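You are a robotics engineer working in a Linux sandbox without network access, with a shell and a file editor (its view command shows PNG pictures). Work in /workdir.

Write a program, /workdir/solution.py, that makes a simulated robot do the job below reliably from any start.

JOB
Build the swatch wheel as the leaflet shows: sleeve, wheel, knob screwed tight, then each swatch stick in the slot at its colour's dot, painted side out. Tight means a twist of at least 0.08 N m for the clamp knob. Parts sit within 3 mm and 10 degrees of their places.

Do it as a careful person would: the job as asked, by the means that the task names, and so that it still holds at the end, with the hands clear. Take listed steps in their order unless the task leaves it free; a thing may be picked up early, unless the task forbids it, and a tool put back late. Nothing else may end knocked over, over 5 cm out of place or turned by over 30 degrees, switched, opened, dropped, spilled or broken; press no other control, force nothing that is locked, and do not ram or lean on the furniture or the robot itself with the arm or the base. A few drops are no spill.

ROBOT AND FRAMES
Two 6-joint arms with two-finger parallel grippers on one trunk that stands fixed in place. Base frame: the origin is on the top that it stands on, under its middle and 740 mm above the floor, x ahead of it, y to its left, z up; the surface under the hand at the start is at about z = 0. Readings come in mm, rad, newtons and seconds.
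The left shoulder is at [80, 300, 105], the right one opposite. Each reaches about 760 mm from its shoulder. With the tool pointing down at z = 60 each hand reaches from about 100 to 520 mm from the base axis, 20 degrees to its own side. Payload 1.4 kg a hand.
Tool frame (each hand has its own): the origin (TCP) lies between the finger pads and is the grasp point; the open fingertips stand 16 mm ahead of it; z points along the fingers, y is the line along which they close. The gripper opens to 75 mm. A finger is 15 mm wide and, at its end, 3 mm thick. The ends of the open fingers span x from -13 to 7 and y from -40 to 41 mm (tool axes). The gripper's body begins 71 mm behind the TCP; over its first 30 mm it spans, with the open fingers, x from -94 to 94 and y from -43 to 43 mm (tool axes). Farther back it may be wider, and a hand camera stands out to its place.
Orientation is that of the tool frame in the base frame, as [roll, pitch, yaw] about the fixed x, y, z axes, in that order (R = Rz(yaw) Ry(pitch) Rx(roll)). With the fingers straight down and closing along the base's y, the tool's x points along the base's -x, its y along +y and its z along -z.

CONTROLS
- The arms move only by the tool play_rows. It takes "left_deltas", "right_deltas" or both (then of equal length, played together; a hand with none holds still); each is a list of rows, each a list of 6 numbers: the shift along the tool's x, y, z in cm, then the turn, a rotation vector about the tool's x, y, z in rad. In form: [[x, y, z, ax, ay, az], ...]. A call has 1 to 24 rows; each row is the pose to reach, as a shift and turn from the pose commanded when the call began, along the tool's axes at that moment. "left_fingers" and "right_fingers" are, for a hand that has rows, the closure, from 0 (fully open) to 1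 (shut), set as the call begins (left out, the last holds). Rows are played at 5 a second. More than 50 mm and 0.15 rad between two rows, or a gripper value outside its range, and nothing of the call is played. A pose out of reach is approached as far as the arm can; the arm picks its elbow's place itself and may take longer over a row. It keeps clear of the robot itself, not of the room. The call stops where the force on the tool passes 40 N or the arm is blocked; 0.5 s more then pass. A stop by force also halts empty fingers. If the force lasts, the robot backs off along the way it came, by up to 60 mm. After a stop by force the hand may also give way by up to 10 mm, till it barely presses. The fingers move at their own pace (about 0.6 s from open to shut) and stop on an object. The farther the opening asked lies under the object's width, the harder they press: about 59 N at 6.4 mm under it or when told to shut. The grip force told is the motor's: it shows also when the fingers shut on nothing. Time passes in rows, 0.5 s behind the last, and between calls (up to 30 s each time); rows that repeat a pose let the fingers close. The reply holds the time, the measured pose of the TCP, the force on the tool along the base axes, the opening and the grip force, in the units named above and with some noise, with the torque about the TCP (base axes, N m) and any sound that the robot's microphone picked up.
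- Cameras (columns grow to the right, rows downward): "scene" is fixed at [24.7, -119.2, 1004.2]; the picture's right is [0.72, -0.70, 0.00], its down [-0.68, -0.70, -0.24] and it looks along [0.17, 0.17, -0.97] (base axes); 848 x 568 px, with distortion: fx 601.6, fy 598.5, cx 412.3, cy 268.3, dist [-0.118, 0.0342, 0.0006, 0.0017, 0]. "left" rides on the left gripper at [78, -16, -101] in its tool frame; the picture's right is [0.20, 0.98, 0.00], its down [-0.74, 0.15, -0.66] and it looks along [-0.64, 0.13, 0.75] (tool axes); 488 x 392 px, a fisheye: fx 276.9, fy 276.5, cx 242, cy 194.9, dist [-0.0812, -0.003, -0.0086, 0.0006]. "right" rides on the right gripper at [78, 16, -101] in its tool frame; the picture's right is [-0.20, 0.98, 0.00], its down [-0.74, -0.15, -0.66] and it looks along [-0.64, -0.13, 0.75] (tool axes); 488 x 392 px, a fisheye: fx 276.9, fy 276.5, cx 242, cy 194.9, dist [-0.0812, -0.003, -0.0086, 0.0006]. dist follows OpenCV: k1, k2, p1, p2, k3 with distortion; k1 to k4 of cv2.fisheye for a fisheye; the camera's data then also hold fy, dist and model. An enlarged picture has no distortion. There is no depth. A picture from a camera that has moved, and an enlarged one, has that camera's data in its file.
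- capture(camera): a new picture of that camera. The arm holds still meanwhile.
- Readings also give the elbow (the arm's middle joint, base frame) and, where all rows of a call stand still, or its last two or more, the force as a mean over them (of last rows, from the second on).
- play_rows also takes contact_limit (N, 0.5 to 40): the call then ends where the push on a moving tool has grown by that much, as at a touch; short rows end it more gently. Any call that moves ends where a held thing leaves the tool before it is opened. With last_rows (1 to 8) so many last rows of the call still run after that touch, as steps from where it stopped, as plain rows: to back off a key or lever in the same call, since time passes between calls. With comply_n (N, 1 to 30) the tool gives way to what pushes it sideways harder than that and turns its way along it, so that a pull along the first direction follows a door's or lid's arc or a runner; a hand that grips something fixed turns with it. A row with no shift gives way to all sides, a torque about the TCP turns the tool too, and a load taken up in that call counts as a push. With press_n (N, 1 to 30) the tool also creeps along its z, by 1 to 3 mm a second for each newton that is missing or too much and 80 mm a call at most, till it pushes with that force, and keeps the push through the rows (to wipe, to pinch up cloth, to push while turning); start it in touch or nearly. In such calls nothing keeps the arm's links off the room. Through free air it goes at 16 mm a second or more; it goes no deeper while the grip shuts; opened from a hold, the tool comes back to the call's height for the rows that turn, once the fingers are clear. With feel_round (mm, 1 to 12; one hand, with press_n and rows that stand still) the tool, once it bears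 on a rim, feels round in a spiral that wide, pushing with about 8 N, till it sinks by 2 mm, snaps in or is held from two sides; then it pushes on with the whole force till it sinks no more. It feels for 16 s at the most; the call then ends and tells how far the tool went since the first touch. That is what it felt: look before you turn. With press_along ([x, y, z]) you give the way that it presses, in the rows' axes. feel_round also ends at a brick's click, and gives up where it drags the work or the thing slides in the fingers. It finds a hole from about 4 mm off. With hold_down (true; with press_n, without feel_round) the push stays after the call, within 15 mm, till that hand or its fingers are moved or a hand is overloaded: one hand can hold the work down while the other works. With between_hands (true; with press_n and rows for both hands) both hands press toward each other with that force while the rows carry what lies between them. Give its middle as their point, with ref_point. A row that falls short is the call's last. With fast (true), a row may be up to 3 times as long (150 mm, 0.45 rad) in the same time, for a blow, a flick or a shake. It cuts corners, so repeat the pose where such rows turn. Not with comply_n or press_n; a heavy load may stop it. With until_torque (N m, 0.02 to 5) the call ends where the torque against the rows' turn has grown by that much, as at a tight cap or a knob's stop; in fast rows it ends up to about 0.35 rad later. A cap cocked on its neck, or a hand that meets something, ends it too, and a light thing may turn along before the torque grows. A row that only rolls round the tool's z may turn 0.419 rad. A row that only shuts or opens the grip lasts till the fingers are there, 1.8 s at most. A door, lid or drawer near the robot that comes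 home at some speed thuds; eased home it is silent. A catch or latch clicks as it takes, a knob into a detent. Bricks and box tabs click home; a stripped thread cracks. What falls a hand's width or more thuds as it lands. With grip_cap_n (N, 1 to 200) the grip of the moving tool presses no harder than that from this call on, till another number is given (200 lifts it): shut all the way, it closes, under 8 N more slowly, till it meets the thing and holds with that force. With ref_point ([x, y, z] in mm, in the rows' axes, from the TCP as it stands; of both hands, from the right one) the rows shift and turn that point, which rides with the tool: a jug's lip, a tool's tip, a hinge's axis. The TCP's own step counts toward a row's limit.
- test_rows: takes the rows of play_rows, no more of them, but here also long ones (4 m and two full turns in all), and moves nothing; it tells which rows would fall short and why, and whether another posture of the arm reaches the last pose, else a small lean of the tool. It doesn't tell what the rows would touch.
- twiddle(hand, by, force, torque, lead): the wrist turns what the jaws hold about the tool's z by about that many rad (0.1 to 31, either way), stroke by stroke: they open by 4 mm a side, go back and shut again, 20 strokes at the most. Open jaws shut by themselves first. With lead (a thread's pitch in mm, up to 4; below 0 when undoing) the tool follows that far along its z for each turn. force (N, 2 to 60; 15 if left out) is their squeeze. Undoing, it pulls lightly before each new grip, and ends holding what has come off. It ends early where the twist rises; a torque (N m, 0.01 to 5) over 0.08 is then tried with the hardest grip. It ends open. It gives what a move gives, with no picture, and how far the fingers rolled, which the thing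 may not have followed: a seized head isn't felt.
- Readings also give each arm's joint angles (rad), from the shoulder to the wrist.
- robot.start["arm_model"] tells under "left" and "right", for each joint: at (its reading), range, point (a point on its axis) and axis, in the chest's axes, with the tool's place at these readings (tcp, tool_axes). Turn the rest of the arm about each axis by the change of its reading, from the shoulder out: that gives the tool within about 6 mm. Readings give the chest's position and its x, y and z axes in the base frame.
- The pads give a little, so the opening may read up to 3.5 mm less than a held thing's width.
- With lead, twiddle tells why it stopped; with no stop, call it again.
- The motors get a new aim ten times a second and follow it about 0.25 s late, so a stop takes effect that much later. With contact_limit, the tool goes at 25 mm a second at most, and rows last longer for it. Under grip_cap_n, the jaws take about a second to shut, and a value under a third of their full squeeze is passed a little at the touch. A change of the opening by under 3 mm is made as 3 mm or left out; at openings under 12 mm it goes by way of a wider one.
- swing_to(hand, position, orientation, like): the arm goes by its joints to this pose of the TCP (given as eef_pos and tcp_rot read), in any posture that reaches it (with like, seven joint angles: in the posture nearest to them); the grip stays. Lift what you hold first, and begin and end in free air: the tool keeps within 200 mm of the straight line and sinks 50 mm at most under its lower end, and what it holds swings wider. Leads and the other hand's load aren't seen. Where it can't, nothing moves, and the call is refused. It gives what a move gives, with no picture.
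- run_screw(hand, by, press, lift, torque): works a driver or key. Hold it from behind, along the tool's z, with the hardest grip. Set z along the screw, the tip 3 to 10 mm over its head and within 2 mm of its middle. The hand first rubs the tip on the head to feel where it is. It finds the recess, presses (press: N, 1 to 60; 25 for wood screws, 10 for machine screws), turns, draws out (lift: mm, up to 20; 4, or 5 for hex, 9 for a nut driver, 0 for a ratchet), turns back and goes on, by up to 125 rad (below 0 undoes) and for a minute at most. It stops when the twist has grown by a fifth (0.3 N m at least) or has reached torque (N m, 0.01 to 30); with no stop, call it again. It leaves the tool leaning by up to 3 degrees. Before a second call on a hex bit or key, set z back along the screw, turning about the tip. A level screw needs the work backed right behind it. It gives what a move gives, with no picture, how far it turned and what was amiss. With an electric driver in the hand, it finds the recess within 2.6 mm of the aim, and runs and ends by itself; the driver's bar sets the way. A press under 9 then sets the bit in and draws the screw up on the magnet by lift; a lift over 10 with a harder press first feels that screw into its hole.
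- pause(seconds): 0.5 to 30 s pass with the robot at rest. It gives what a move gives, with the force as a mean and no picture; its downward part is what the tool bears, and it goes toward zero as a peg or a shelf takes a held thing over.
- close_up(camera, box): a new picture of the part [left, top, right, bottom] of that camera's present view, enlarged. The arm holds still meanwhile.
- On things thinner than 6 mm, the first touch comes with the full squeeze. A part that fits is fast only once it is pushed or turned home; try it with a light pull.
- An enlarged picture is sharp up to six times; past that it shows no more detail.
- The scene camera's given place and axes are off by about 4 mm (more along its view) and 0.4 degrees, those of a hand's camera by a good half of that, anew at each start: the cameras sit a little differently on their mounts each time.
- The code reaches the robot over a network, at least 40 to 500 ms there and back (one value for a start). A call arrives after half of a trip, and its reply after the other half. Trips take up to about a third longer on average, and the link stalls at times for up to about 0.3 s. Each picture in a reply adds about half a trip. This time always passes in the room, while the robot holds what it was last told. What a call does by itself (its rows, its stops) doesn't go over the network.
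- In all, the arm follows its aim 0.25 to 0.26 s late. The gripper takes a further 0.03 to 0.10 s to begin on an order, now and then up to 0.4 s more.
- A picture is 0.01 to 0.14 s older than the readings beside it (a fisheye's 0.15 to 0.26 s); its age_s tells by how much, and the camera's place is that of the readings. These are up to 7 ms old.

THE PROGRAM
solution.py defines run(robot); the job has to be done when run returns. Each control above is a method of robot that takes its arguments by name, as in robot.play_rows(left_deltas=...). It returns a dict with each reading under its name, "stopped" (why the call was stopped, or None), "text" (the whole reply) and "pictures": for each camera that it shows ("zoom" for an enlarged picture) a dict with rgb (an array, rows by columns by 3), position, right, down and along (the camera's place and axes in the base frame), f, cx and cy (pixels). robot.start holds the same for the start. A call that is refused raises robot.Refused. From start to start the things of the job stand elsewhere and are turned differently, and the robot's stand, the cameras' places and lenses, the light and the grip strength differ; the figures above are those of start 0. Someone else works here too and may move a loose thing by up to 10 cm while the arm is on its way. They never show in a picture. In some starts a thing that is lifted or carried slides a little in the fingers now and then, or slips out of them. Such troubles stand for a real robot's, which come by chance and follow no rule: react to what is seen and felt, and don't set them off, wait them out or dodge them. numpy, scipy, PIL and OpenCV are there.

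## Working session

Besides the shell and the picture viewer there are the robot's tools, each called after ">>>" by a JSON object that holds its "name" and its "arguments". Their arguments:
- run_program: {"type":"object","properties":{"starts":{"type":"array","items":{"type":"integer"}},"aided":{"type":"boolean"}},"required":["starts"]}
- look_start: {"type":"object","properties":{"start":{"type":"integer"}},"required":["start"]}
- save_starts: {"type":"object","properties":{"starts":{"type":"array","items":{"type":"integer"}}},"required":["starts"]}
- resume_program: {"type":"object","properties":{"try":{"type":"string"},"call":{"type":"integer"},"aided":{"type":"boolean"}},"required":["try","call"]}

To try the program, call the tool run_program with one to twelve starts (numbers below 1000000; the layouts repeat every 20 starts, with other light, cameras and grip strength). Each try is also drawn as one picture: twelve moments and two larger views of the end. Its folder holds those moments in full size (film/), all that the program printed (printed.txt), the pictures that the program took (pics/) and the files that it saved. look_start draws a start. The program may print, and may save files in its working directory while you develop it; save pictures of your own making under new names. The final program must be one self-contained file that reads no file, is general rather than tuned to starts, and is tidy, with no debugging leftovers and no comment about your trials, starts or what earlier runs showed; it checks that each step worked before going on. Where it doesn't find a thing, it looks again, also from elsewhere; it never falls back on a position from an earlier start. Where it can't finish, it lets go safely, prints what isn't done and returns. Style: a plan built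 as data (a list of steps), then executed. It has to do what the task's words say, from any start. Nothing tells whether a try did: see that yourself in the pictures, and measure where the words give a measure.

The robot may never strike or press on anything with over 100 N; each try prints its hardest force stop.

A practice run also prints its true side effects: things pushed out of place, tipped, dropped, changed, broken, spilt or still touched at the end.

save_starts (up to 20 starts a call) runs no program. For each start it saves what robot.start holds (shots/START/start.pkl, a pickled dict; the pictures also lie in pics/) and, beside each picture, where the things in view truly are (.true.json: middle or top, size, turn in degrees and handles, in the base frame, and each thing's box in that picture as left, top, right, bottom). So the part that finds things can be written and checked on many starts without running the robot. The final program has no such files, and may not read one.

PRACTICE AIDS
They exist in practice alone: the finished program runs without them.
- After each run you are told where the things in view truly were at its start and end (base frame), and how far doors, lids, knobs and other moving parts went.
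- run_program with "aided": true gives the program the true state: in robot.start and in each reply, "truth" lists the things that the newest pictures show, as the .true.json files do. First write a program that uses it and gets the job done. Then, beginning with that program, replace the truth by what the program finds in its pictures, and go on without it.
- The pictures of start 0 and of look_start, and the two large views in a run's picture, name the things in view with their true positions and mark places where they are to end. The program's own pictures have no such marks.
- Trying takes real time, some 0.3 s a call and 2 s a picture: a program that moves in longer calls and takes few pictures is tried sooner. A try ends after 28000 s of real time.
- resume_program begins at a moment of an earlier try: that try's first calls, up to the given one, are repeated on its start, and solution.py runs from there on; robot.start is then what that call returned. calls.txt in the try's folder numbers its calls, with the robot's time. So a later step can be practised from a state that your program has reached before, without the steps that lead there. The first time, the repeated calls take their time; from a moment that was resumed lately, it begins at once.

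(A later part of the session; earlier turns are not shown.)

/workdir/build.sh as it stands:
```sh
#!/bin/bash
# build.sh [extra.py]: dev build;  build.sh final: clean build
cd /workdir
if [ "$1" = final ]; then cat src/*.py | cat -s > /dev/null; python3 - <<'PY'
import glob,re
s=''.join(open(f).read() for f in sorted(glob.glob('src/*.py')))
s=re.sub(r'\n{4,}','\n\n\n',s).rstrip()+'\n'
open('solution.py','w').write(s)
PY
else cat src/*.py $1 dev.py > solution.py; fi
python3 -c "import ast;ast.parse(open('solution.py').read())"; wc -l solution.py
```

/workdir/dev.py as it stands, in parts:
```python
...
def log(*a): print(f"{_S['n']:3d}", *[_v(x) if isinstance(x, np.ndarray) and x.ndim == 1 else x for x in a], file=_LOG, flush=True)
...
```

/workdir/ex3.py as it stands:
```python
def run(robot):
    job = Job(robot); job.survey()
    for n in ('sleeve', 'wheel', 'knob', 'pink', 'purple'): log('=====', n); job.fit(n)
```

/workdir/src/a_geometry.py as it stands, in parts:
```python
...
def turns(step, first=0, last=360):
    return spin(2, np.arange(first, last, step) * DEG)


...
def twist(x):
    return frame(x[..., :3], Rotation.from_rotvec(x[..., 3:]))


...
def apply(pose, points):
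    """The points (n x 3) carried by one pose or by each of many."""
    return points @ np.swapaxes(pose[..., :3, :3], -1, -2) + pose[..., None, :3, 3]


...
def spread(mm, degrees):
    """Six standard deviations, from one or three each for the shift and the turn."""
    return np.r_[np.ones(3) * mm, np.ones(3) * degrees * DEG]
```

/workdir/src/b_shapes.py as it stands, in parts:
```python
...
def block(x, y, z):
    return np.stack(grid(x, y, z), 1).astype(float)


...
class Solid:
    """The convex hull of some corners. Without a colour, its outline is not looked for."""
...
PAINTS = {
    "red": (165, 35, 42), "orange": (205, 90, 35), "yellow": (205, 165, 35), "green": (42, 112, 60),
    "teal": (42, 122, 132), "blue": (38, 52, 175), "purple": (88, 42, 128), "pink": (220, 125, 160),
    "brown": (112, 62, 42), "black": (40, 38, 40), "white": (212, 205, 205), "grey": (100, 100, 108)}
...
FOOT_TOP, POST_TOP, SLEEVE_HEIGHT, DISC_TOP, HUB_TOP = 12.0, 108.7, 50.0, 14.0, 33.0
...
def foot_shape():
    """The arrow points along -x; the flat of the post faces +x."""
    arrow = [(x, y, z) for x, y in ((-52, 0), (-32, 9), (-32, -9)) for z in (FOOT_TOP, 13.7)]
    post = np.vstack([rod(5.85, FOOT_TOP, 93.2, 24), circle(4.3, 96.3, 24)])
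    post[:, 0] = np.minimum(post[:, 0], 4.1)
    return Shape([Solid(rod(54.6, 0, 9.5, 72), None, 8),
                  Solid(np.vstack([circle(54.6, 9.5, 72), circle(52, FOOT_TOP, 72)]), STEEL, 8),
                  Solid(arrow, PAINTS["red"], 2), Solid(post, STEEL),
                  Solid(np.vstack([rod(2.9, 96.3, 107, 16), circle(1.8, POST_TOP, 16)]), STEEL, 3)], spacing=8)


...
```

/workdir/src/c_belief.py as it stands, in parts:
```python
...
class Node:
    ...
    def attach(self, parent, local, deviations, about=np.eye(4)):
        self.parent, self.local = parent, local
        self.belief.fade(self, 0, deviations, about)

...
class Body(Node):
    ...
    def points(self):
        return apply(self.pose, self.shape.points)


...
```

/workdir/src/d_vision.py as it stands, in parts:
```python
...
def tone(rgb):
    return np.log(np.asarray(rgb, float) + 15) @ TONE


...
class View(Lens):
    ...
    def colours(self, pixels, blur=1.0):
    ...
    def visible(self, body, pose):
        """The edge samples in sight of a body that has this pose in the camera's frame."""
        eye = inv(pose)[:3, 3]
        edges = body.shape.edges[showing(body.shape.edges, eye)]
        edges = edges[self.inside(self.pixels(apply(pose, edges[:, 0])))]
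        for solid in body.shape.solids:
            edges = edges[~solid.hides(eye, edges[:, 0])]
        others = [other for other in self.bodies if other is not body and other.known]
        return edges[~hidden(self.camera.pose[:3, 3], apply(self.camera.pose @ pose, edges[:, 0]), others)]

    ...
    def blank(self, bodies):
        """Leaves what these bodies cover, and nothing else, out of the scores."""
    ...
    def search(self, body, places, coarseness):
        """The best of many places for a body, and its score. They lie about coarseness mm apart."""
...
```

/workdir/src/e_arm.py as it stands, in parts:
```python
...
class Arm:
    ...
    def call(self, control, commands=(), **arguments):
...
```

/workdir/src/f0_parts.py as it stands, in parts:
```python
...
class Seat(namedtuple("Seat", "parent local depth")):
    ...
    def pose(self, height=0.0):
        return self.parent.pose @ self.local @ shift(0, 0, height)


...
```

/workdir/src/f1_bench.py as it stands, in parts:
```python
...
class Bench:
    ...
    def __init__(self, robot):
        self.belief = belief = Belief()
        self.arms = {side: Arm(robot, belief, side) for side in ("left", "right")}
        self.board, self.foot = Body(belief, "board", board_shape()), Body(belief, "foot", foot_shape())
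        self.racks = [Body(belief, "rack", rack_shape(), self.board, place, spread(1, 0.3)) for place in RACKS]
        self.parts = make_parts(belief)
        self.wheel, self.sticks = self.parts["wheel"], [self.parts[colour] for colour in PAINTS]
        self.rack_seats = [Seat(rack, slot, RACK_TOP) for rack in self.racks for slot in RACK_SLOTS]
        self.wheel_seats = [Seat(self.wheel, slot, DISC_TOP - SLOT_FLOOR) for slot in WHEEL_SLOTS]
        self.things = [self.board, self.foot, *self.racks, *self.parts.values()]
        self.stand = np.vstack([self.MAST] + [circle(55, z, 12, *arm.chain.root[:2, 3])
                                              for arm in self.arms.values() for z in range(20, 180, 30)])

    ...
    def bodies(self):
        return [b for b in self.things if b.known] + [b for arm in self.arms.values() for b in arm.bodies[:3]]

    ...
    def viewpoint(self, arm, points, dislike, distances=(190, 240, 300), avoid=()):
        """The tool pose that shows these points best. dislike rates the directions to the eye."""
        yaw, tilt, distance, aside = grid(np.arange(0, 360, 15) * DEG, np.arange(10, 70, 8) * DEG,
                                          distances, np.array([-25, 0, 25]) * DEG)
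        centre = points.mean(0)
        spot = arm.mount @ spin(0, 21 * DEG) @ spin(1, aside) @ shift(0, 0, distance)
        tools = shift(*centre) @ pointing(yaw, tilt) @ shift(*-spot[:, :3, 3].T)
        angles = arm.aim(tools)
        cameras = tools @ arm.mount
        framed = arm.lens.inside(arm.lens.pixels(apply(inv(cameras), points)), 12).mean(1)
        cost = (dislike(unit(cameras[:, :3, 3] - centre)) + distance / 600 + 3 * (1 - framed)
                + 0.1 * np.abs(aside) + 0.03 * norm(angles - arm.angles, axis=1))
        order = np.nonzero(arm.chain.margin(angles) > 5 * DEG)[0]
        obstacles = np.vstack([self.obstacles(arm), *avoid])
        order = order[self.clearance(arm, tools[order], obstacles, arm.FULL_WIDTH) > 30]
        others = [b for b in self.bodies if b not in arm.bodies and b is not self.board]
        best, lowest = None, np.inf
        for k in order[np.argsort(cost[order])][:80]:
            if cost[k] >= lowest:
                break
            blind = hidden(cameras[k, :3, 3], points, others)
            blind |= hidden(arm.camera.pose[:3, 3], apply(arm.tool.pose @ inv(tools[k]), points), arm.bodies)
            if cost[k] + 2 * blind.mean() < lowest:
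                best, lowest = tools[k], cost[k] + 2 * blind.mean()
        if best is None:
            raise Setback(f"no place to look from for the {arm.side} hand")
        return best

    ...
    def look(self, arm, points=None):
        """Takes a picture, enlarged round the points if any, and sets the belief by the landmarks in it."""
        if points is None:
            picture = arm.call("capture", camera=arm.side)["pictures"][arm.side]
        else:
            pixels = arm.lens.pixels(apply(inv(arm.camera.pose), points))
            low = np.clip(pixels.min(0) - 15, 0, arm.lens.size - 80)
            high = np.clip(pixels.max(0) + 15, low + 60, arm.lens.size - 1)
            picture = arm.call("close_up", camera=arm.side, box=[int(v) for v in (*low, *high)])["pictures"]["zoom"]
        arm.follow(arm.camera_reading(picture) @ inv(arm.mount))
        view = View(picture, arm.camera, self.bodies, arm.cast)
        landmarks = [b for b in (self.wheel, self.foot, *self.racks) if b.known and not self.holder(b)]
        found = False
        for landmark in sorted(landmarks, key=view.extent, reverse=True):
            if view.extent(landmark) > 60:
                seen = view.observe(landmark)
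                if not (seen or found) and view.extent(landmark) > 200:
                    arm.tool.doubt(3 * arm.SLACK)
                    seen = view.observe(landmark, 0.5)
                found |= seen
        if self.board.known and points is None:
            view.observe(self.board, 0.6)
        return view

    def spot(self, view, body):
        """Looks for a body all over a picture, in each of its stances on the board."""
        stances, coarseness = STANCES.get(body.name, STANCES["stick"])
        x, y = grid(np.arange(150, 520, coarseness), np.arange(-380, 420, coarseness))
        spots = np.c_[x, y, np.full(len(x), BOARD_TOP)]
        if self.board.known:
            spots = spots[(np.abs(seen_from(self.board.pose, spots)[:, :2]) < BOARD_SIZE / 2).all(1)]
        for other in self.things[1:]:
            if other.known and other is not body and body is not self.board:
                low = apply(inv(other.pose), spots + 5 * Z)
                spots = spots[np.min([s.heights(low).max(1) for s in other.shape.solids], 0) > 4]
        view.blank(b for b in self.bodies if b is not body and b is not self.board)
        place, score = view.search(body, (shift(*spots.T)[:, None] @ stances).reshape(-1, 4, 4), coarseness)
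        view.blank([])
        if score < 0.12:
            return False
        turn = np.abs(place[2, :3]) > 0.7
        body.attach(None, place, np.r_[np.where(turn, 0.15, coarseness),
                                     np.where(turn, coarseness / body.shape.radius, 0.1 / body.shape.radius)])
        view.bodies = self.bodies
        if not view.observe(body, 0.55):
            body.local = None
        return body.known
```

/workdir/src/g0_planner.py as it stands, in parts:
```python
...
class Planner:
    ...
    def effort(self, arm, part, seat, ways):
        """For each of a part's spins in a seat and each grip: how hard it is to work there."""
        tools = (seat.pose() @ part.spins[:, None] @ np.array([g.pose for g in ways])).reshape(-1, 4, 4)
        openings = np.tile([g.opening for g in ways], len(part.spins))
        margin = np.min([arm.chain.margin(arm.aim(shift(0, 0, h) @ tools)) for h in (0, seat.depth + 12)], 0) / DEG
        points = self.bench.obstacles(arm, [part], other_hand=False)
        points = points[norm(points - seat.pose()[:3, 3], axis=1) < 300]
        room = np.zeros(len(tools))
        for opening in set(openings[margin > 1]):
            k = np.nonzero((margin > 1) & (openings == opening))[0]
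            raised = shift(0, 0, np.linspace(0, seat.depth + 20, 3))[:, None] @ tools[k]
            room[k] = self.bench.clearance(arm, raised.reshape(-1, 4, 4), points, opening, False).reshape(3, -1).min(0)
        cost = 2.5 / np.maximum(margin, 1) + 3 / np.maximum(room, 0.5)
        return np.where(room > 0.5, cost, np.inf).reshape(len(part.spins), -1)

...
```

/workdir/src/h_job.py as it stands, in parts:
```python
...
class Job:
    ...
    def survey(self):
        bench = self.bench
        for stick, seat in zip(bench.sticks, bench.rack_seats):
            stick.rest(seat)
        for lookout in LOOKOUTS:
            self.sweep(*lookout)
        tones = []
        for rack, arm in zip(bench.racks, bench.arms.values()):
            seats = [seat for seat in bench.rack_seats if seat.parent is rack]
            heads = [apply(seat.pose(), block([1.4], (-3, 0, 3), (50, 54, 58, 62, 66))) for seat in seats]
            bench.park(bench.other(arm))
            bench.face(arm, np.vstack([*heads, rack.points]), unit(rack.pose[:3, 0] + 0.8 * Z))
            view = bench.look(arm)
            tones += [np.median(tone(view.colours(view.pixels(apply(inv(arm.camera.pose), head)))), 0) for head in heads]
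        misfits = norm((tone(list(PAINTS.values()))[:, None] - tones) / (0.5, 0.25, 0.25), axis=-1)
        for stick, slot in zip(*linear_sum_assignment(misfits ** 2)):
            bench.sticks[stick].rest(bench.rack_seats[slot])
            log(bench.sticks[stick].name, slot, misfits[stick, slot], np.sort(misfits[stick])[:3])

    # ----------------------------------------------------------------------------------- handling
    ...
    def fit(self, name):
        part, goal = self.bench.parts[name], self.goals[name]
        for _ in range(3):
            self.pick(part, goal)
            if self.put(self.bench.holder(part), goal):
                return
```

View /workdir/tmp/m.png

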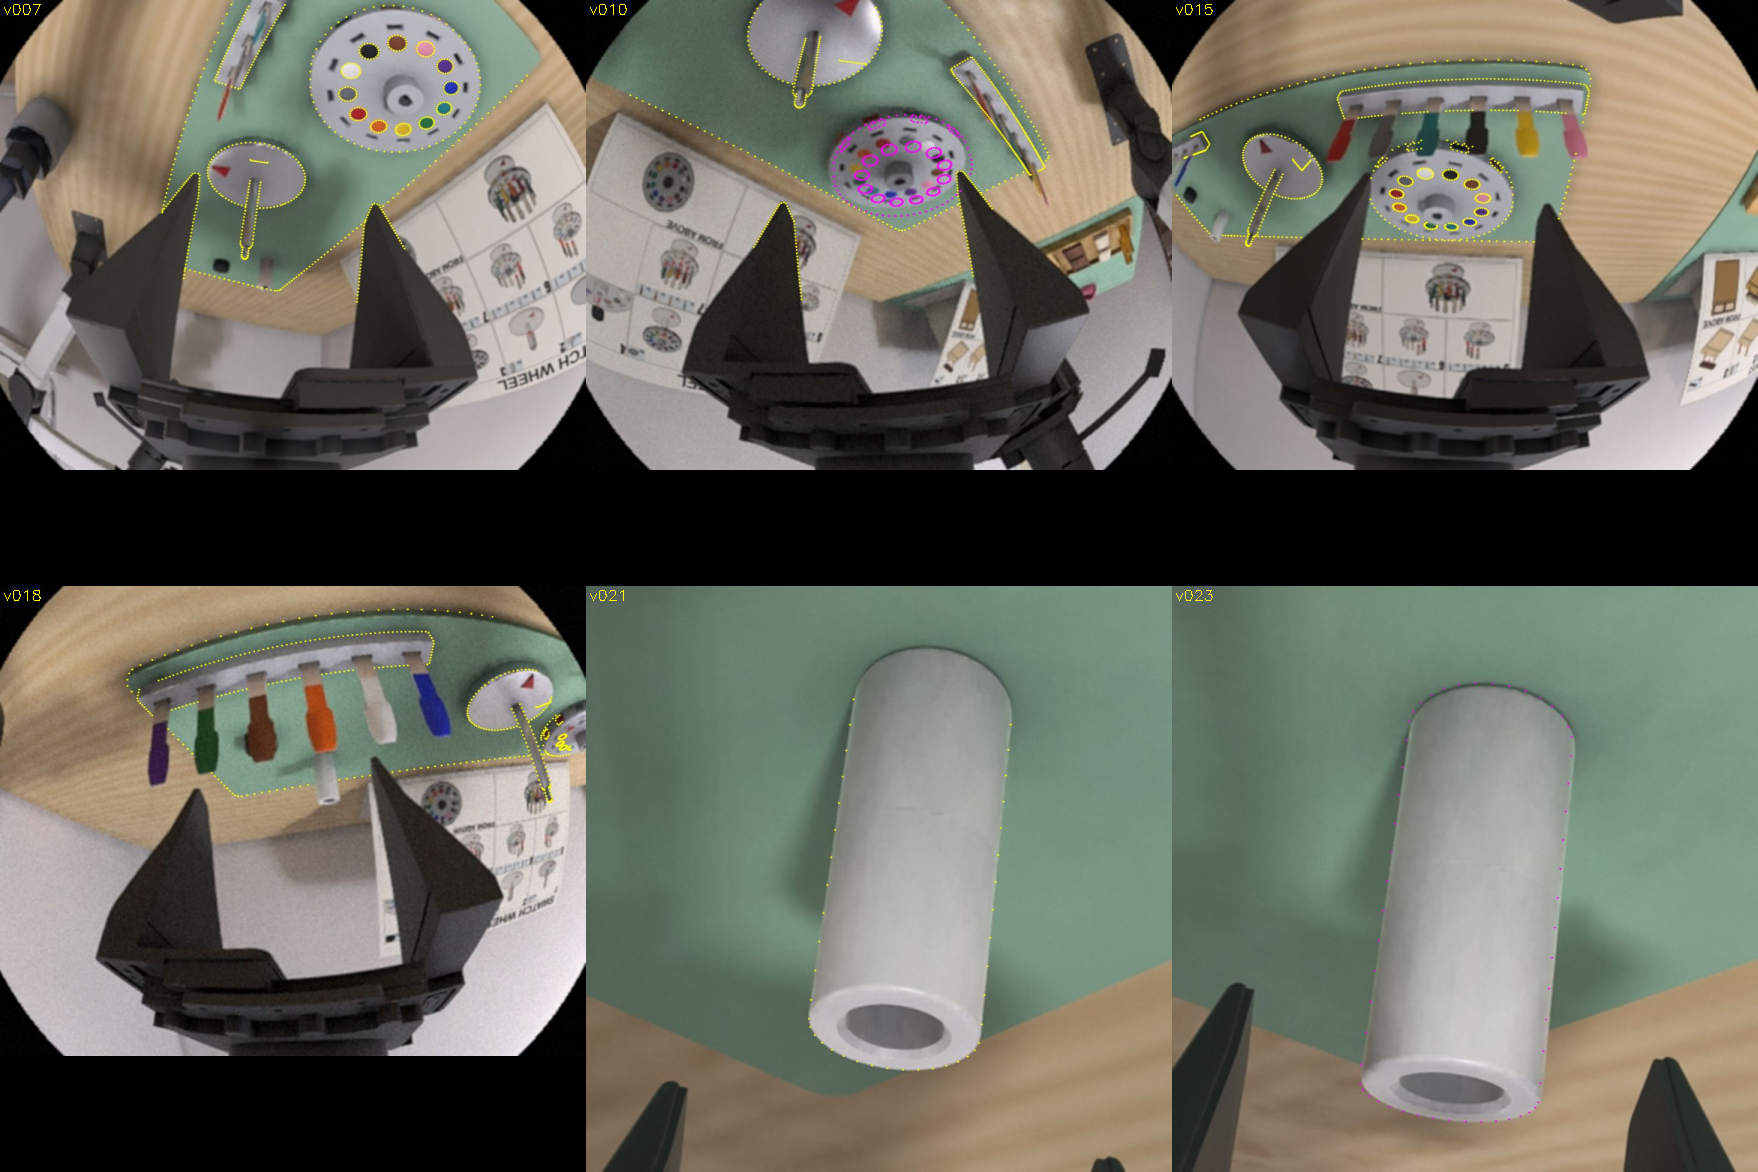

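```bash
cd /workdir && cat > ed.py <<'E'
import glob
def sub(path, a, b, n=1):
    path=glob.glob('/workdir/src/'+path+'*')[0] if '.' not in path else '/workdir/'+path
    s=open(path).read(); assert a in s, (path,a); open(path,'w').write(s.replace(a,b,n))
def between(path, a, b, new):
    path=glob.glob('/workdir/src/'+path+'*')[0] if '.' not in path else '/workdir/'+path
    s=open(path).read(); i=s.index(a); j=s.index(b,i) if b else len(s); open(path,'w').write(s[:i]+new+s[j:])
E
python3 - <<'E'
from ed import *
sub('b_','for z in (FOOT_TOP, 13.7)]','for z in (FOOT_TOP + 0.5, 13.7)]')
sub('b_','Solid(arrow, PAINTS["red"], 2)','Solid(arrow, PAINTS["red"], 1.5)')
sub('d_','apply(self.camera.pose @ pose, edges[:, 0]), others)]','apply(body.pose, edges[:, 0]), others)]')
sub('f1','return [b for b in self.things if b.known] + [b','return [b for b in self.things[1:] if b.known] + [b')
sub('f1','if b not in arm.bodies and b is not self.board]','if b not in arm.bodies]')
sub('f1','view.blank(b for b in self.bodies if b is not body and b is not self.board)','view.blank(b for b in self.bodies if b is not body)')
sub('f1','place, spread(1, 0.3))','place, spread(0.6, 0.15))')
between('f1','            pixels = arm.lens.pixels(apply(inv(arm.camera.pose), points))','            picture = arm.call("close_up"','''            points = apply(inv(arm.camera.pose), points)
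            pixels = np.clip(arm.lens.pixels(points), 0, arm.lens.size)
            side = max(np.ptp(pixels, axis=0).max() + 24, 125 * arm.lens.focal[0] / norm(points.mean(0)))
            side = min(side, arm.lens.size[1] - 2)
            low = np.clip((pixels.min(0) + pixels.max(0) - side) / 2, 0, arm.lens.size - side - 1)
            high = low + side
''')
between('f1','        turn = np.abs(place[2, :3])','        view.bodies = self.bodies','''        turn = np.abs(place[2, :3]) > 0.7
        deviations = np.r_[np.where(turn, 0.15, coarseness), np.where(turn, coarseness, 0.1) / body.shape.radius]
        body.attach(None, place, deviations)
        if body in (self.foot, self.wheel):
            step = view.fit(body, inv(view.camera.pose) @ place, np.diag(deviations ** 2))[0]
            body.local = view.search(body, place @ twist(step) @ turns(3), 2)[0]
''')
sub('g0','''        cost = 2.5 / np.maximum(margin, 1) + 3 / np.maximum(room, 0.5)
''','''        reach = norm((seat.pose() - arm.chain.root)[:2, 3])
        cost = 2.5 / np.maximum(margin, 1) + 3 / np.maximum(room, 0.5) + (reach / 650) ** 4
''')
sub('h_','''            tones += [np.median(tone(view.colours(view.pixels(apply(inv(arm.camera.pose), head)))), 0) for head in heads]
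''','''            def shade(points):
                return np.median(tone(view.colours(view.pixels(apply(inv(arm.camera.pose), points)))), 0)
            stems = np.vstack([apply(seat.pose(), block([1.4], (-2, 0, 2), (19, 22, 25))) for seat in seats])
            log('STEM', side if 0 else '', shade(stems) * 10, *[shade(head) * 10 for head in heads])
            tones += [shade(head) for head in heads]
''')
sub('h_','''            log(bench.sticks[stick].name, slot, misfits[stick, slot], np.sort(misfits[stick])[:3])
''','')
E
./build.sh ex3.py
```

```text
1390 solution.py
```

>>> {"name": "run_program", "arguments": {"starts": [5]}}

```text
start 5: the program ran to its end; ended at 376 s after 274 calls; force stops 0; side effects: none; picture: runs/012_start5/film.png
truly, at the start (base frame, mm): spacer sleeve middle [387.0, -165.0, 33.0], turned -94.0 degrees; slotted wheel middle [357.0, 208.0, 25.0], turned -20.0 degrees; red swatch stick middle [227.0, 152.0, 45.0], turned -90.0 degrees; orange swatch stick middle [227.0, -160.0, 45.0], turned -90.0 degrees; yellow swatch stick middle [227.0, 288.0, 45.0], turned -90.0 degrees; green swatch stick middle [227.0, -228.0, 45.0], turned -90.0 degrees; teal swatch stick middle [227.0, 220.0, 45.0], turned -90.0 degrees; blue swatch stick middle [227.0, -92.0, 45.0], turned -90.0 degrees; purple swatch stick middle [227.0, -262.0, 45.0], turned -90.0 degrees; pink swatch stick middle [227.0, 322.0, 45.0], turned -90.0 degrees; brown swatch stick middle [227.0, -194.0, 45.0], turned -90.0 degrees; black swatch stick middle [227.0, 254.0, 45.0], turned -90.0 degrees; white swatch stick middle [227.0, -126.0, 45.0], turned -90.0 degrees; grey swatch stick middle [227.0, 186.0, 45.0], turned -90.0 degrees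; clamp knob middle [322.0, -215.0, 17.0], turned -174.0 degrees; swatch wheel leaflet middle [600.0, 96.0, 133.0], turned -92.0 degrees
truly, at the end (base frame, mm): spacer sleeve middle [295.0, 30.0, 47.0], turned -107.0 degrees; slotted wheel middle [295.0, 30.0, 89.0], turned -89.0 degrees; red swatch stick middle [227.0, 152.0, 45.0], turned -90.0 degrees; orange swatch stick middle [227.0, -160.0, 45.0], turned -90.0 degrees; yellow swatch stick middle [227.0, 288.0, 45.0], turned -90.0 degrees; teal swatch stick middle [227.0, 220.0, 45.0], turned -90.0 degrees; blue swatch stick middle [227.0, -92.0, 45.0], turned -90.0 degrees; purple swatch stick middle [358.0, 31.0, 112.0], turned 89.0 degrees; pink swatch stick middle [346.0, 60.0, 112.0], turned 121.0 degrees; brown swatch stick middle [227.0, -194.0, 45.0], turned -90.0 degrees; black swatch stick middle [227.0, 254.0, 45.0], turned -90.0 degrees; white swatch stick middle [227.0, -126.0, 45.0], turned -90.0 degrees; grey swatch stick middle [227.0, 186.0, 45.0], turned -90.0 degrees; clamp knob middle [295.0, 30.0, 120.0], turned -160.0 degrees; swatch wheel foot middle [295.0, 30.0, 63.0], turned -90.0 degrees; green parts board middle [330.0, 30.0, 10.0], turned -90.0 degrees
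```

```bash
cd /workdir; d=$(ls -d runs/* | tail -1); wc -l $d/log.txt; grep -v "finger\|PIC" $d/log.txt | cut -c1-200 | head -190
```

```text
640 runs/012_start5/log.txt
  1 r swing 0 [394.7 -295.3 121.5 179.6 -1.8 -180.0] w 75.0 F [0.3 0.0 -0.8] 
  2 r play_ 10 [274.0 -300.5 232.2 179.8 24.5 -179.9] w 75.0 F [1.2 -1.0 1.6] 
  3 l swing 0 [395.5 295.7 113.7 -179.6 -1.0 -179.8] w 75.0 F [-0.4 -0.6 0.6] 
  4 l play_ 11 [251.7 227.5 188.3 -179.5 17.5 165.0] w 75.0 F [1.4 -0.1 1.3] 
  5       search board 124620 score 0.37 [354.0 16.0 8.0 0.0 0.0 6.0] 1.8s
  5    ok board n108 s0.98 x6 [-14.6 2.0 10.9 -2.3 0.0 -3.9]
  5       search wheel 108900 score 0.47 [360.0 208.0 8.0 0.0 0.0 70.0] 2.0s
  5       search wheel 120 score 0.34 [359.7 208.6 8.0 -0.0 0.0 73.8] 0.0s
  5    ok wheel n326 s0.91 x2 [0.2 -1.5 -1.5 -0.9 -0.1 -0.0]
  6 l play_ 8 [252.3 166.7 199.3 179.6 10.0 121.0] w 75.0 F [-1.4 1.4 -3.0] 
  7    ok wheel n302 s0.93 x7 [-0.0 8.6 -2.0 0.6 -0.4 0.1]
  7    ok rack n60 s0.94 x2 [1.4 -0.6 -0.1 -0.0 0.1 -0.3]
  7    ok rack n90 s0.82 x2 [2.0 -0.2 -0.0 -0.0 0.0 -0.4]
  7    ok board n132 s1.00 x1 [-0.2 0.4 -0.3 -0.1 -0.0 -0.0]
  7       search foot 85464 score 0.46 [300.0 28.0 8.0 0.0 0.0 0.0] 0.7s
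  7       search foot 120 score 0.39 [298.6 29.4 8.0 -0.0 -0.0 -2.1] 0.0s
  7    ok foot n177 s0.82 x1 [0.3 -0.5 -0.5 -0.1 -0.1 3.1]
  8 l play_ 11 [274.0 297.1 235.1 -179.7 24.4 178.8] w 75.0 F [1.5 0.3 1.9] 
  9 r play_ 13 [294.1 38.0 188.7 -179.9 17.8 -106.0] w 75.0 F [-0.9 -0.1 -0.9] 
 10    ok wheel n336 s0.90 x1 [-9.3 0.2 -10.0 1.0 1.8 -0.2]
 10    ok foot n124 s0.97 x3 [0.9 0.6 -0.6 -0.3 0.0 -0.5]
 10    ok rack n156 s0.95 x4 [1.1 0.5 0.6 0.1 -0.0 0.0]
 10    ok board n92 s1.00 x1 [-0.4 -0.6 -0.1 -0.1 -0.0 -0.1]
 11 r play_ 10 [318.0 -173.2 148.6 179.8 9.5 -164.0] w 75.0 F [2.5 1.2 0.8] 
 12    ok foot n161 s0.89 x5 [-4.0 -3.6 -4.1 -0.4 0.4 0.4]
 12    ok wheel n168 s0.91 x5 [-0.8 -1.7 0.8 -0.1 -0.1 -0.4]
 12    ok board n84 s0.99 x2 [-0.5 -1.0 0.2 -0.0 0.0 -0.2]
 12       search sleeve 12899 score 0.52 [390.0 -167.0 8.0 0.0 0.0 0.0] 0.2s
 12    ok sleeve n56 s0.90 x1 [1.3 0.8 -1.0 -0.1 -0.3 2.2]
 12       search knob 12837 score 0.57 [327.0 -218.0 8.0 0.0 0.0 0.0] 0.2s
 12    ok knob n42 s1.00 x0 [-0.9 1.5 -0.4 0.0 -0.1 -4.2]
 13 r play_ 6 [279.7 -296.9 236.1 -179.8 25.5 179.9] w 75.0 F [1.7 1.5 2.4] 
 14 l play_ 5 [185.2 234.1 163.4 -179.7 17.8 -180.0] w 75.0 F [1.4 0.1 2.0] 
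 15    ok wheel n308 s0.88 x2 [-0.7 1.6 1.0 -0.0 0.0 0.1]
 15    ok rack n133 s0.81 x4 [1.7 0.0 0.6 0.0 0.0 0.1]
 15    ok foot n181 s0.89 x0 [0.1 -0.3 -0.4 -0.0 -0.1 0.0]
 15    ok board n111 s0.97 x0 [-0.2 0.2 0.4 -0.1 0.0 0.1]
 15 STEM  [48.0 1.6 -2.1] [49.0 6.9 -1.9] [46.0 3.0 -19.2] [38.2 1.3 -2.3] [43.0 -9.2 4.4] [42.9 0.9 -1.1] [40.2 13.9 -8.7]
 16 l play_ 5 [271.5 301.7 233.7 179.8 24.7 -180.0] w 75.0 F [-1.7 -1.2 -3.1] 
 17 r play_ 6 [200.5 -183.5 117.3 179.9 33.4 -179.9] w 75.0 F [0.6 1.5 1.9] 
 18    ok rack n133 s0.90 x6 [-0.6 -0.0 -4.8 -0.0 -0.0 0.2]
 18    ok foot n166 s0.88 x1 [0.7 0.4 -0.7 -0.1 -0.0 -0.0]
 18    ok wheel n103 s0.92 x2 [-0.0 0.2 0.8 -0.2 -0.2 0.0]
 18    ok board n88 s0.97 x1 [-0.3 -0.6 0.3 -0.1 -0.1 -0.1]
 18 STEM  [48.6 2.0 -2.4] [42.3 -1.1 14.0] [51.6 1.0 -1.2] [43.8 10.9 -16.3] [40.6 6.4 -8.5] [39.7 -7.2 -3.1] [41.7 6.0 5.2]
 18 ===== sleeve
 18 PLAN grip sleeve right open 50 q [15.0 5.0 107.0 43.0 -24.0 -39.0] tilt 35 0.0s
 19 r play_ 12 [388.0 -170.5 83.5 -179.5 34.7 -119.8] w 49.9 F [1.0 0.0 -0.3] 
 20    ok wheel n55 s0.87 x3 [-0.2 -2.3 -1.4 -0.1 -0.1 -0.1]
 20    ok sleeve n56 s1.00 x6 [3.0 3.4 -2.6 0.5 -0.1 0.3]
 21 r play_ 5 [390.4 -169.5 66.3 179.9 35.2 -120.1] w 49.9 F [-0.2 1.1 3.4] 
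 22    ok wheel n112 s0.80 x3 [0.2 -1.0 1.0 -0.1 -0.1 -0.1]
 22    ok sleeve n56 s0.94 x2 [0.8 1.2 -0.2 0.3 0.1 8.9]
 23 r play_ 4 [390.5 -168.4 48.5 -179.9 35.1 -119.9] w 49.9 F [0.9 -0.5 1.7] 
 24    ok wheel n109 s0.73 x6 [0.4 1.5 1.4 0.0 -0.2 0.0]
 24    ok sleeve n56 s0.79 x5 [-0.8 0.0 1.1 -0.0 0.2 -0.5]
 25 r play_ 3 [389.6 -168.7 48.0 179.8 34.8 -120.3] w 49.9 F [0.4 0.1 -0.4] 
 26 r play_ 3 [390.1 -168.5 49.1 -179.9 35.0 -120.1] w 49.9 F [-0.4 0.0 -1.7] 
 27 r play_ 3 [392.3 -167.9 49.9 -179.4 35.4 -119.8] w 49.9 F [0.0 0.0 -0.2] 
 28 r play_ 5 [392.4 -167.9 49.9 -179.4 35.4 -119.8] w 20.8 F [0.4 -0.2 -0.8] 
 29 r play_ 7 [393.5 -167.8 81.0 -179.4 35.5 -119.9] w 20.8 F [-1.6 -0.5 -1.5] 
 30    ok wheel n128 s0.87 x0 [0.1 -0.1 0.4 0.1 -0.1 -0.0]
 30    ok sleeve n47 s0.91 x1 [-0.8 -0.1 -0.4 0.4 1.1 -0.6]
 30 PLAN seat foot [297.7 28.6 20.0 -0.1 -0.0 0.5] q [56.0 10.0 99.0 37.0 7.0 8.0] 0.0s
 31 r play_ 9 [296.6 25.5 181.3 -178.7 35.7 -133.5] w 20.8 F [0.8 0.7 1.8] 
 32 l play_ 13 [254.0 178.6 223.3 -179.4 49.3 106.7] w 75.0 F [0.6 -0.1 1.7] 
 33    ok wheel n312 s0.92 x4 [-0.2 -2.3 0.8 -0.1 0.1 0.0]
 33    ok foot n110 s0.87 x4 [0.3 -0.5 0.4 -0.2 0.3 0.0]
 33    ok sleeve n47 s0.80 x0 [-0.0 -0.2 -0.3 -0.8 0.5 0.0]
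 34    ok foot n181 s0.82 x4 [0.9 1.5 0.8 0.3 -0.1 0.5]
 34    ok rack n155 s0.90 x3 [0.5 0.2 1.2 0.0 -0.1 -0.1]
 34    ok sleeve n40 s0.92 x4 [-0.2 -2.6 0.3 0.3 -0.3 0.1]
 34 offset [-1.6 -0.7 117.8 -0.3 0.5 -0.1]
 35 r play_ 4 [296.1 26.8 161.1 -178.7 36.0 -133.6] w 20.8 F [0.5 2.8 1.2] 
 36 r play_ 3 [296.2 27.1 161.9 -178.8 36.2 -133.8] w 20.8 F [0.3 1.4 -0.9] 
 37    ok wheel n290 s0.89 x0 [0.0 -0.3 0.1 0.0 0.0 0.0]
 37    ok foot n115 s0.84 x1 [0.2 0.0 -0.3 0.0 0.1 -0.2]
 37    ok sleeve n48 s0.77 x1 [0.7 0.9 -0.7 -0.1 0.3 -0.0]
 38    ok foot n176 s0.80 x4 [0.0 0.4 -0.1 0.1 0.0 0.3]
 38    ok rack n155 s0.90 x0 [-0.1 0.2 0.0 -0.1 0.0 -0.0]
 38    ok sleeve n39 s1.00 x2 [1.3 -2.2 -0.7 0.2 -0.2 0.0]
 38 offset [0.1 0.4 101.3 0.2 0.1 -0.3]
 39 r play_ 3 [295.9 26.5 161.9 -178.6 36.1 -133.5] w 20.8 F [-0.6 -0.3 0.5] 
 40 r play_ 3 [295.8 26.5 161.9 -178.6 36.1 -133.5] w 20.8 F [-1.0 -1.2 -0.2] 
 41 r play_ 3 [296.1 26.9 160.3 -178.6 35.9 -133.5] w 20.8 F [-1.3 -1.4 -0.8] 
 42 r play_ 3 [296.7 28.3 163.1 -178.9 36.3 -134.0] w 20.8 F [0.4 1.4 -0.1] 
 43 r play_ 3 [296.0 26.5 159.6 -178.5 35.8 -133.4] w 20.8 F [0.6 0.4 1.3] 
 43 offset [-0.0 -1.0 97.9 -0.4 0.2 -0.1]
 44 r play_ 3 [296.6 27.5 156.0 -178.7 36.1 -133.7] w 20.8 F [0.5 1.0 0.8] 
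 45 r play_ 2 [295.3 27.2 149.3 -178.5 36.1 -133.1] w 20.8 F [3.0 2.6 0.9] 
 45 down 88.7 [-0.7 -0.2 87.7 -0.2 0.0 0.1]
 46 r play_ 5 [296.3 27.0 137.4 -178.6 36.3 -133.5] w 20.8 F [1.2 1.0 1.6] 
 46 down 74.7 [0.3 -0.1 75.7 -0.0 0.0 -0.1]
 47 r play_ 10 [295.8 27.3 109.5 -178.6 36.4 -133.3] w 20.8 F [0.9 -0.7 0.7] 
 47 down 46.7 [-0.2 0.2 47.8 0.1 -0.0 0.1]
 48 r play_ 17 [296.2 27.4 62.9 -178.5 36.7 -133.2] w 20.8 F [-0.8 -1.3 1.9] 
 48 down -1.5 [0.3 0.6 1.3 0.3 -0.2 0.1]
 49    ok foot n142 s0.73 x5 [0.5 -0.3 -0.7 -0.4 0.6 -0.2]
 49    ok wheel n302 s0.86 x2 [-0.0 0.5 0.6 -0.2 -0.2 0.2]
 49    ok sleeve n42 s0.81 x1 [0.6 0.4 -0.4 0.2 -0.3 0.2]
 50    ok foot n111 s0.84 x10 [0.7 -0.0 -0.5 0.1 0.0 0.3]
 50    ok rack n56 s0.98 x2 [-0.4 0.2 0.2 -0.1 -0.0 -0.0]
 50    ok sleeve n38 s0.64 x2 [0.8 -2.1 -0.8 -0.5 0.2 0.0]
 50 seated [-0.1 0.5 2.3 0.4 -0.7 -0.1]
 51 r play_ 5 [295.7 27.4 63.8 -178.4 37.2 -133.3] w 49.9 F [0.1 0.1 0.0] 
 52 r play_ 8 [295.9 26.2 99.4 -178.3 36.9 -133.3] w 49.9 F [0.6 0.8 -0.8] 
 53    ok foot n154 s0.75 x11 [0.9 1.0 1.4 0.0 -0.0 -0.3]
 53    ok wheel n267 s0.86 x3 [-0.2 0.2 0.9 -0.0 -0.1 0.1]
 53    ok sleeve n50 s0.82 x3 [0.5 1.3 1.3 0.7 -0.8 0.2]
 54    ok foot n131 s0.84 x6 [0.3 -0.3 -0.7 0.1 -0.1 0.4]
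 54    ok rack n55 s0.95 x1 [-0.3 0.1 0.1 -0.0 -0.0 0.0]
 54    ok sleeve n45 s0.71 x5 [0.4 -2.2 -0.3 -0.9 0.5 -0.0]
 54 released [-0.0 0.4 2.1 -0.1 -0.3 -0.0]
 54 ===== wheel
 54 PLAN grip wheel left open 60 q [-18.0 5.0 104.0 55.0 -6.0 -29.0] tilt 16 0.0s
 55 r play_ 15 [276.5 -303.9 238.7 -179.7 25.0 -180.0] w 49.9 F [1.8 0.7 2.4] 
 56 l play_ 15 [354.0 207.5 78.6 -179.7 16.1 -169.4] w 60.1 F [-1.1 0.6 0.4] 
 57    ok wheel n299 s0.97 x2 [2.1 2.0 -0.7 -0.0 -0.0 0.4]
 57    ok wheel n299 s0.97 x0 [0.0 -0.0 -0.1 -0.0 0.0 0.0]
 58 l play_ 5 [355.8 210.0 58.2 179.7 15.8 -168.5] w 60.1 F [0.0 -0.6 0.7] 
 59    ok wheel n286 s0.95 x2 [0.2 -0.5 0.8 -0.1 0.0 -0.3]
 59    ok wheel n286 s0.95 x0 [-0.1 0.1 0.3 -0.1 0.0 -0.0]
 60 l play_ 4 [354.0 206.3 42.1 179.9 16.1 -169.6] w 60.1 F [-0.8 0.7 1.8] 
 61    ok wheel n253 s0.95 x2 [0.3 0.3 -0.3 -0.0 -0.0 0.2]
 61    ok wheel n253 s0.95 x0 [0.1 -0.0 -0.1 -0.0 -0.0 0.1]
 62 l play_ 3 [355.8 209.7 41.9 180.0 16.0 -168.8] w 60.1 F [0.8 -1.3 -1.0] 
 63 l play_ 3 [355.3 209.2 41.9 -179.8 15.9 -168.8] w 60.1 F [1.5 -1.6 0.3] 
 64 l play_ 3 [355.0 207.9 41.9 -179.4 15.7 -168.7] w 60.1 F [1.9 0.1 1.1] 
 65 l play_ 5 [354.9 208.0 41.8 -179.4 15.8 -168.7] w 30.7 F [1.2 -0.8 0.4] 
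 66 l play_ 7 [351.9 209.0 70.4 -179.8 15.0 -168.8] w 30.7 F [-0.9 -0.2 -3.7] 
 67    ok wheel n253 s0.96 x1 [-0.0 0.7 0.9 0.2 -0.2 0.0]
 67 PLAN seat foot [297.7 28.5 69.8 -0.1 0.0 0.8] q [-49.0 12.0 82.0 68.0 5.0 7.0] 0.0s
 68 l play_ 14 [300.7 33.1 163.0 -179.4 14.8 122.3] w 30.7 F [1.7 -1.7 -0.7] 
 69 r play_ 11 [173.4 -94.0 184.0 179.8 66.1 -134.9] w 74.7 F [1.4 0.5 0.7] 
 70    ok rack n94 s0.98 x3 [-2.0 0.6 1.3 0.1 0.0 0.4]
 70    ok wheel n253 s0.95 x0 [-0.1 0.1 0.1 0.0 0.0 0.0]
 71    ok foot n116 s0.84 x13 [0.5 -1.0 -0.4 -0.7 0.4 -0.3]
 71    ok rack n13 s0.92 x1 [0.3 0.1 -0.5 0.0 0.0 0.0]
 71    ok wheel n325 s0.71 x2 [0.8 -0.7 -0.4 -0.1 -0.1 0.1]
 71 offset [2.8 2.4 58.1 1.1 0.8 0.8]
 72 l play_ 2 [296.5 30.7 150.3 -179.1 15.1 121.4] w 30.7 F [1.6 -1.5 -0.3] 
 73 l play_ 3 [296.9 30.2 154.8 -179.3 16.4 121.3] w 30.7 F [3.4 -3.4 -0.4] 
 74 l play_ 3 [295.4 31.7 152.5 -179.2 15.8 121.5] w 30.7 F [0.9 -0.4 -0.5] 
 75 l play_ 3 [295.1 32.1 153.9 -179.2 15.8 121.5] w 30.7 F [-0.8 1.0 -3.9] 
 76 l play_ 3 [296.6 30.4 155.0 -179.2 16.1 121.5] w 30.7 F [-1.4 2.0 -2.8] 
 77 l play_ 3 [295.1 32.2 151.7 -179.1 15.4 121.6] w 30.7 F [0.4 -0.8 -2.1] 
 78    ok rack n92 s0.98 x0 [0.1 0.1 0.2 0.0 -0.0 0.0]
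 78    ok wheel n253 s0.96 x0 [-0.1 0.1 0.2 0.0 0.1 -0.0]
 79    ok foot n106 s0.81 x14 [0.3 -0.1 0.7 -0.3 0.4 -0.2]
 79    ok rack n14 s0.85 x1 [-0.1 -0.2 0.3 0.1 0.0 0.0]
 79    ok wheel n325 s0.81 x2 [0.5 -0.1 0.6 0.1 -0.1 0.0]
 79 offset [-1.6 1.8 48.5 0.4 0.4 0.2]
 80 l play_ 3 [296.0 31.1 151.9 -179.3 15.7 121.4] w 30.7 F [-1.1 0.9 -4.2] 
 81 l play_ 3 [296.1 31.0 152.1 -179.3 15.7 121.4] w 30.7 F [-0.3 -0.1 -2.3] 
 82 l play_ 3 [296.1 30.9 152.2 -179.3 15.8 121.4] w 30.7 F [-0.2 0.3 -3.2] 
 83 l play_ 3 [297.1 29.9 153.7 -179.3 16.1 121.3] w 30.7 F [-1.0 0.6 -2.3] 
 84 l play_ 3 [296.1 31.1 151.7 -179.3 15.7 121.4] w 30.7 F [0.3 -0.6 -0.8] 
 84 offset [-0.3 0.5 48.7 0.0 0.1 0.1]
 85 l play_ 3 [296.4 30.7 147.8 -179.3 15.7 121.4] w 30.7 F [1.3 -2.9 -0.2] 
 86 l play_ 3 [296.5 30.3 143.7 -179.4 16.1 121.3] w 30.7 F [1.2 -1.5 0.2] 
 86 down 38.7 [0.2 -0.3 40.8 -0.2 -0.2 0.1]
 87 l play_ 6 [295.8 31.0 129.8 -179.3 16.2 121.0] w 30.7 F [0.6 -1.3 0.1] 
 87 down 24.700000000000003 [-0.4 0.3 26.9 -0.3 -0.2 -0.3]
 88 l play_ 10 [295.8 30.4 105.2 -179.2 16.3 121.3] w 30.7 F [-1.3 1.7 -0.4] 
 88 down -1.5 [-0.4 -0.3 2.2 -0.5 -0.1 0.0]
 89    ok rack n132 s0.98 x0 [0.5 -0.2 0.1 -0.0 -0.0 0.0]
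 89    ok foot n20 s0.68 x11 [-0.7 -3.6 0.8 0.4 -0.5 0.1]
 89    ok wheel n250 s0.95 x0 [-0.1 0.1 0.1 -0.0 0.1 -0.0]
 90    ok foot n94 s0.81 x7 [0.5 -0.2 -0.3 -0.1 0.3 -0.2]
 90    ok rack n12 s0.83 x0 [-0.1 -0.1 0.0 0.1 0.0 0.1]
 90    ok wheel n313 s0.76 x28 [-0.7 -4.1 0.6 0.3 -0.4 0.3]
 90 seated [1.9 1.7 1.4 -0.6 -0.0 -0.0]
 91 l play_ 5 [298.5 32.2 106.5 -179.0 16.5 121.1] w 59.8 F [-1.6 1.1 -1.0] 
 92 l play_ 8 [299.4 29.6 147.7 -179.2 17.3 121.2] w 59.8 F [-0.2 -0.4 -0.6] 
 93    ok wheel n300 s0.97 x3 [0.3 1.3 1.9 -0.0 0.2 -0.1]
 93    ok rack n134 s0.97 x1 [0.4 -0.7 -0.3 -0.1 -0.0 -0.0]
 93    ok foot n18 s0.50 x3 [0.1 0.3 -0.6 -0.2 0.1 -0.0]
 93    ok wheel n300 s0.97 x0 [-0.1 0.1 0.3 0.0 -0.0 -0.0]
 94    ok wheel n313 s0.83 x3 [-0.1 -0.4 0.3 0.1 -0.4 0.2]
 94    ok foot n116 s0.81 x6 [0.7 0.4 -0.6 -0.3 0.2 -0.1]
 94    ok wheel n313 s0.82 x1 [-0.2 -0.3 0.1 0.1 -0.2 0.1]
 94 released [0.4 -0.0 2.0 0.1 -0.2 0.1]
 94 ===== knob
 94 PLAN grip knob right open 56 q [27.0 8.0 105.0 68.0 0.0 -78.0] tilt 0 0.4s
 95 l play_ 11 [280.4 298.3 237.0 -179.6 26.2 179.4] w 59.8 F [1.2 -0.9 2.4] 
 96 r play_ 17 [331.1 -216.1 63.8 -178.8 -0.7 -75.1] w 55.8 F [0.1 0.9 0.1] 
 97    ok rack n15 s1.00 x21 [4.3 0.1 2.6 0.0 -0.4 -0.1]
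 97    ok knob n42 s0.97 x5 [3.7 -1.8 -1.0 0.1 0.1 -3.3]
 98 r play_ 4 [331.3 -219.2 44.0 -179.8 0.1 -75.0] w 55.8 F [0.3 0.3 0.1] 
 99    ok knob n42 s0.93 x0 [-0.1 1.4 -0.3 0.2 -0.1 -1.2]
```

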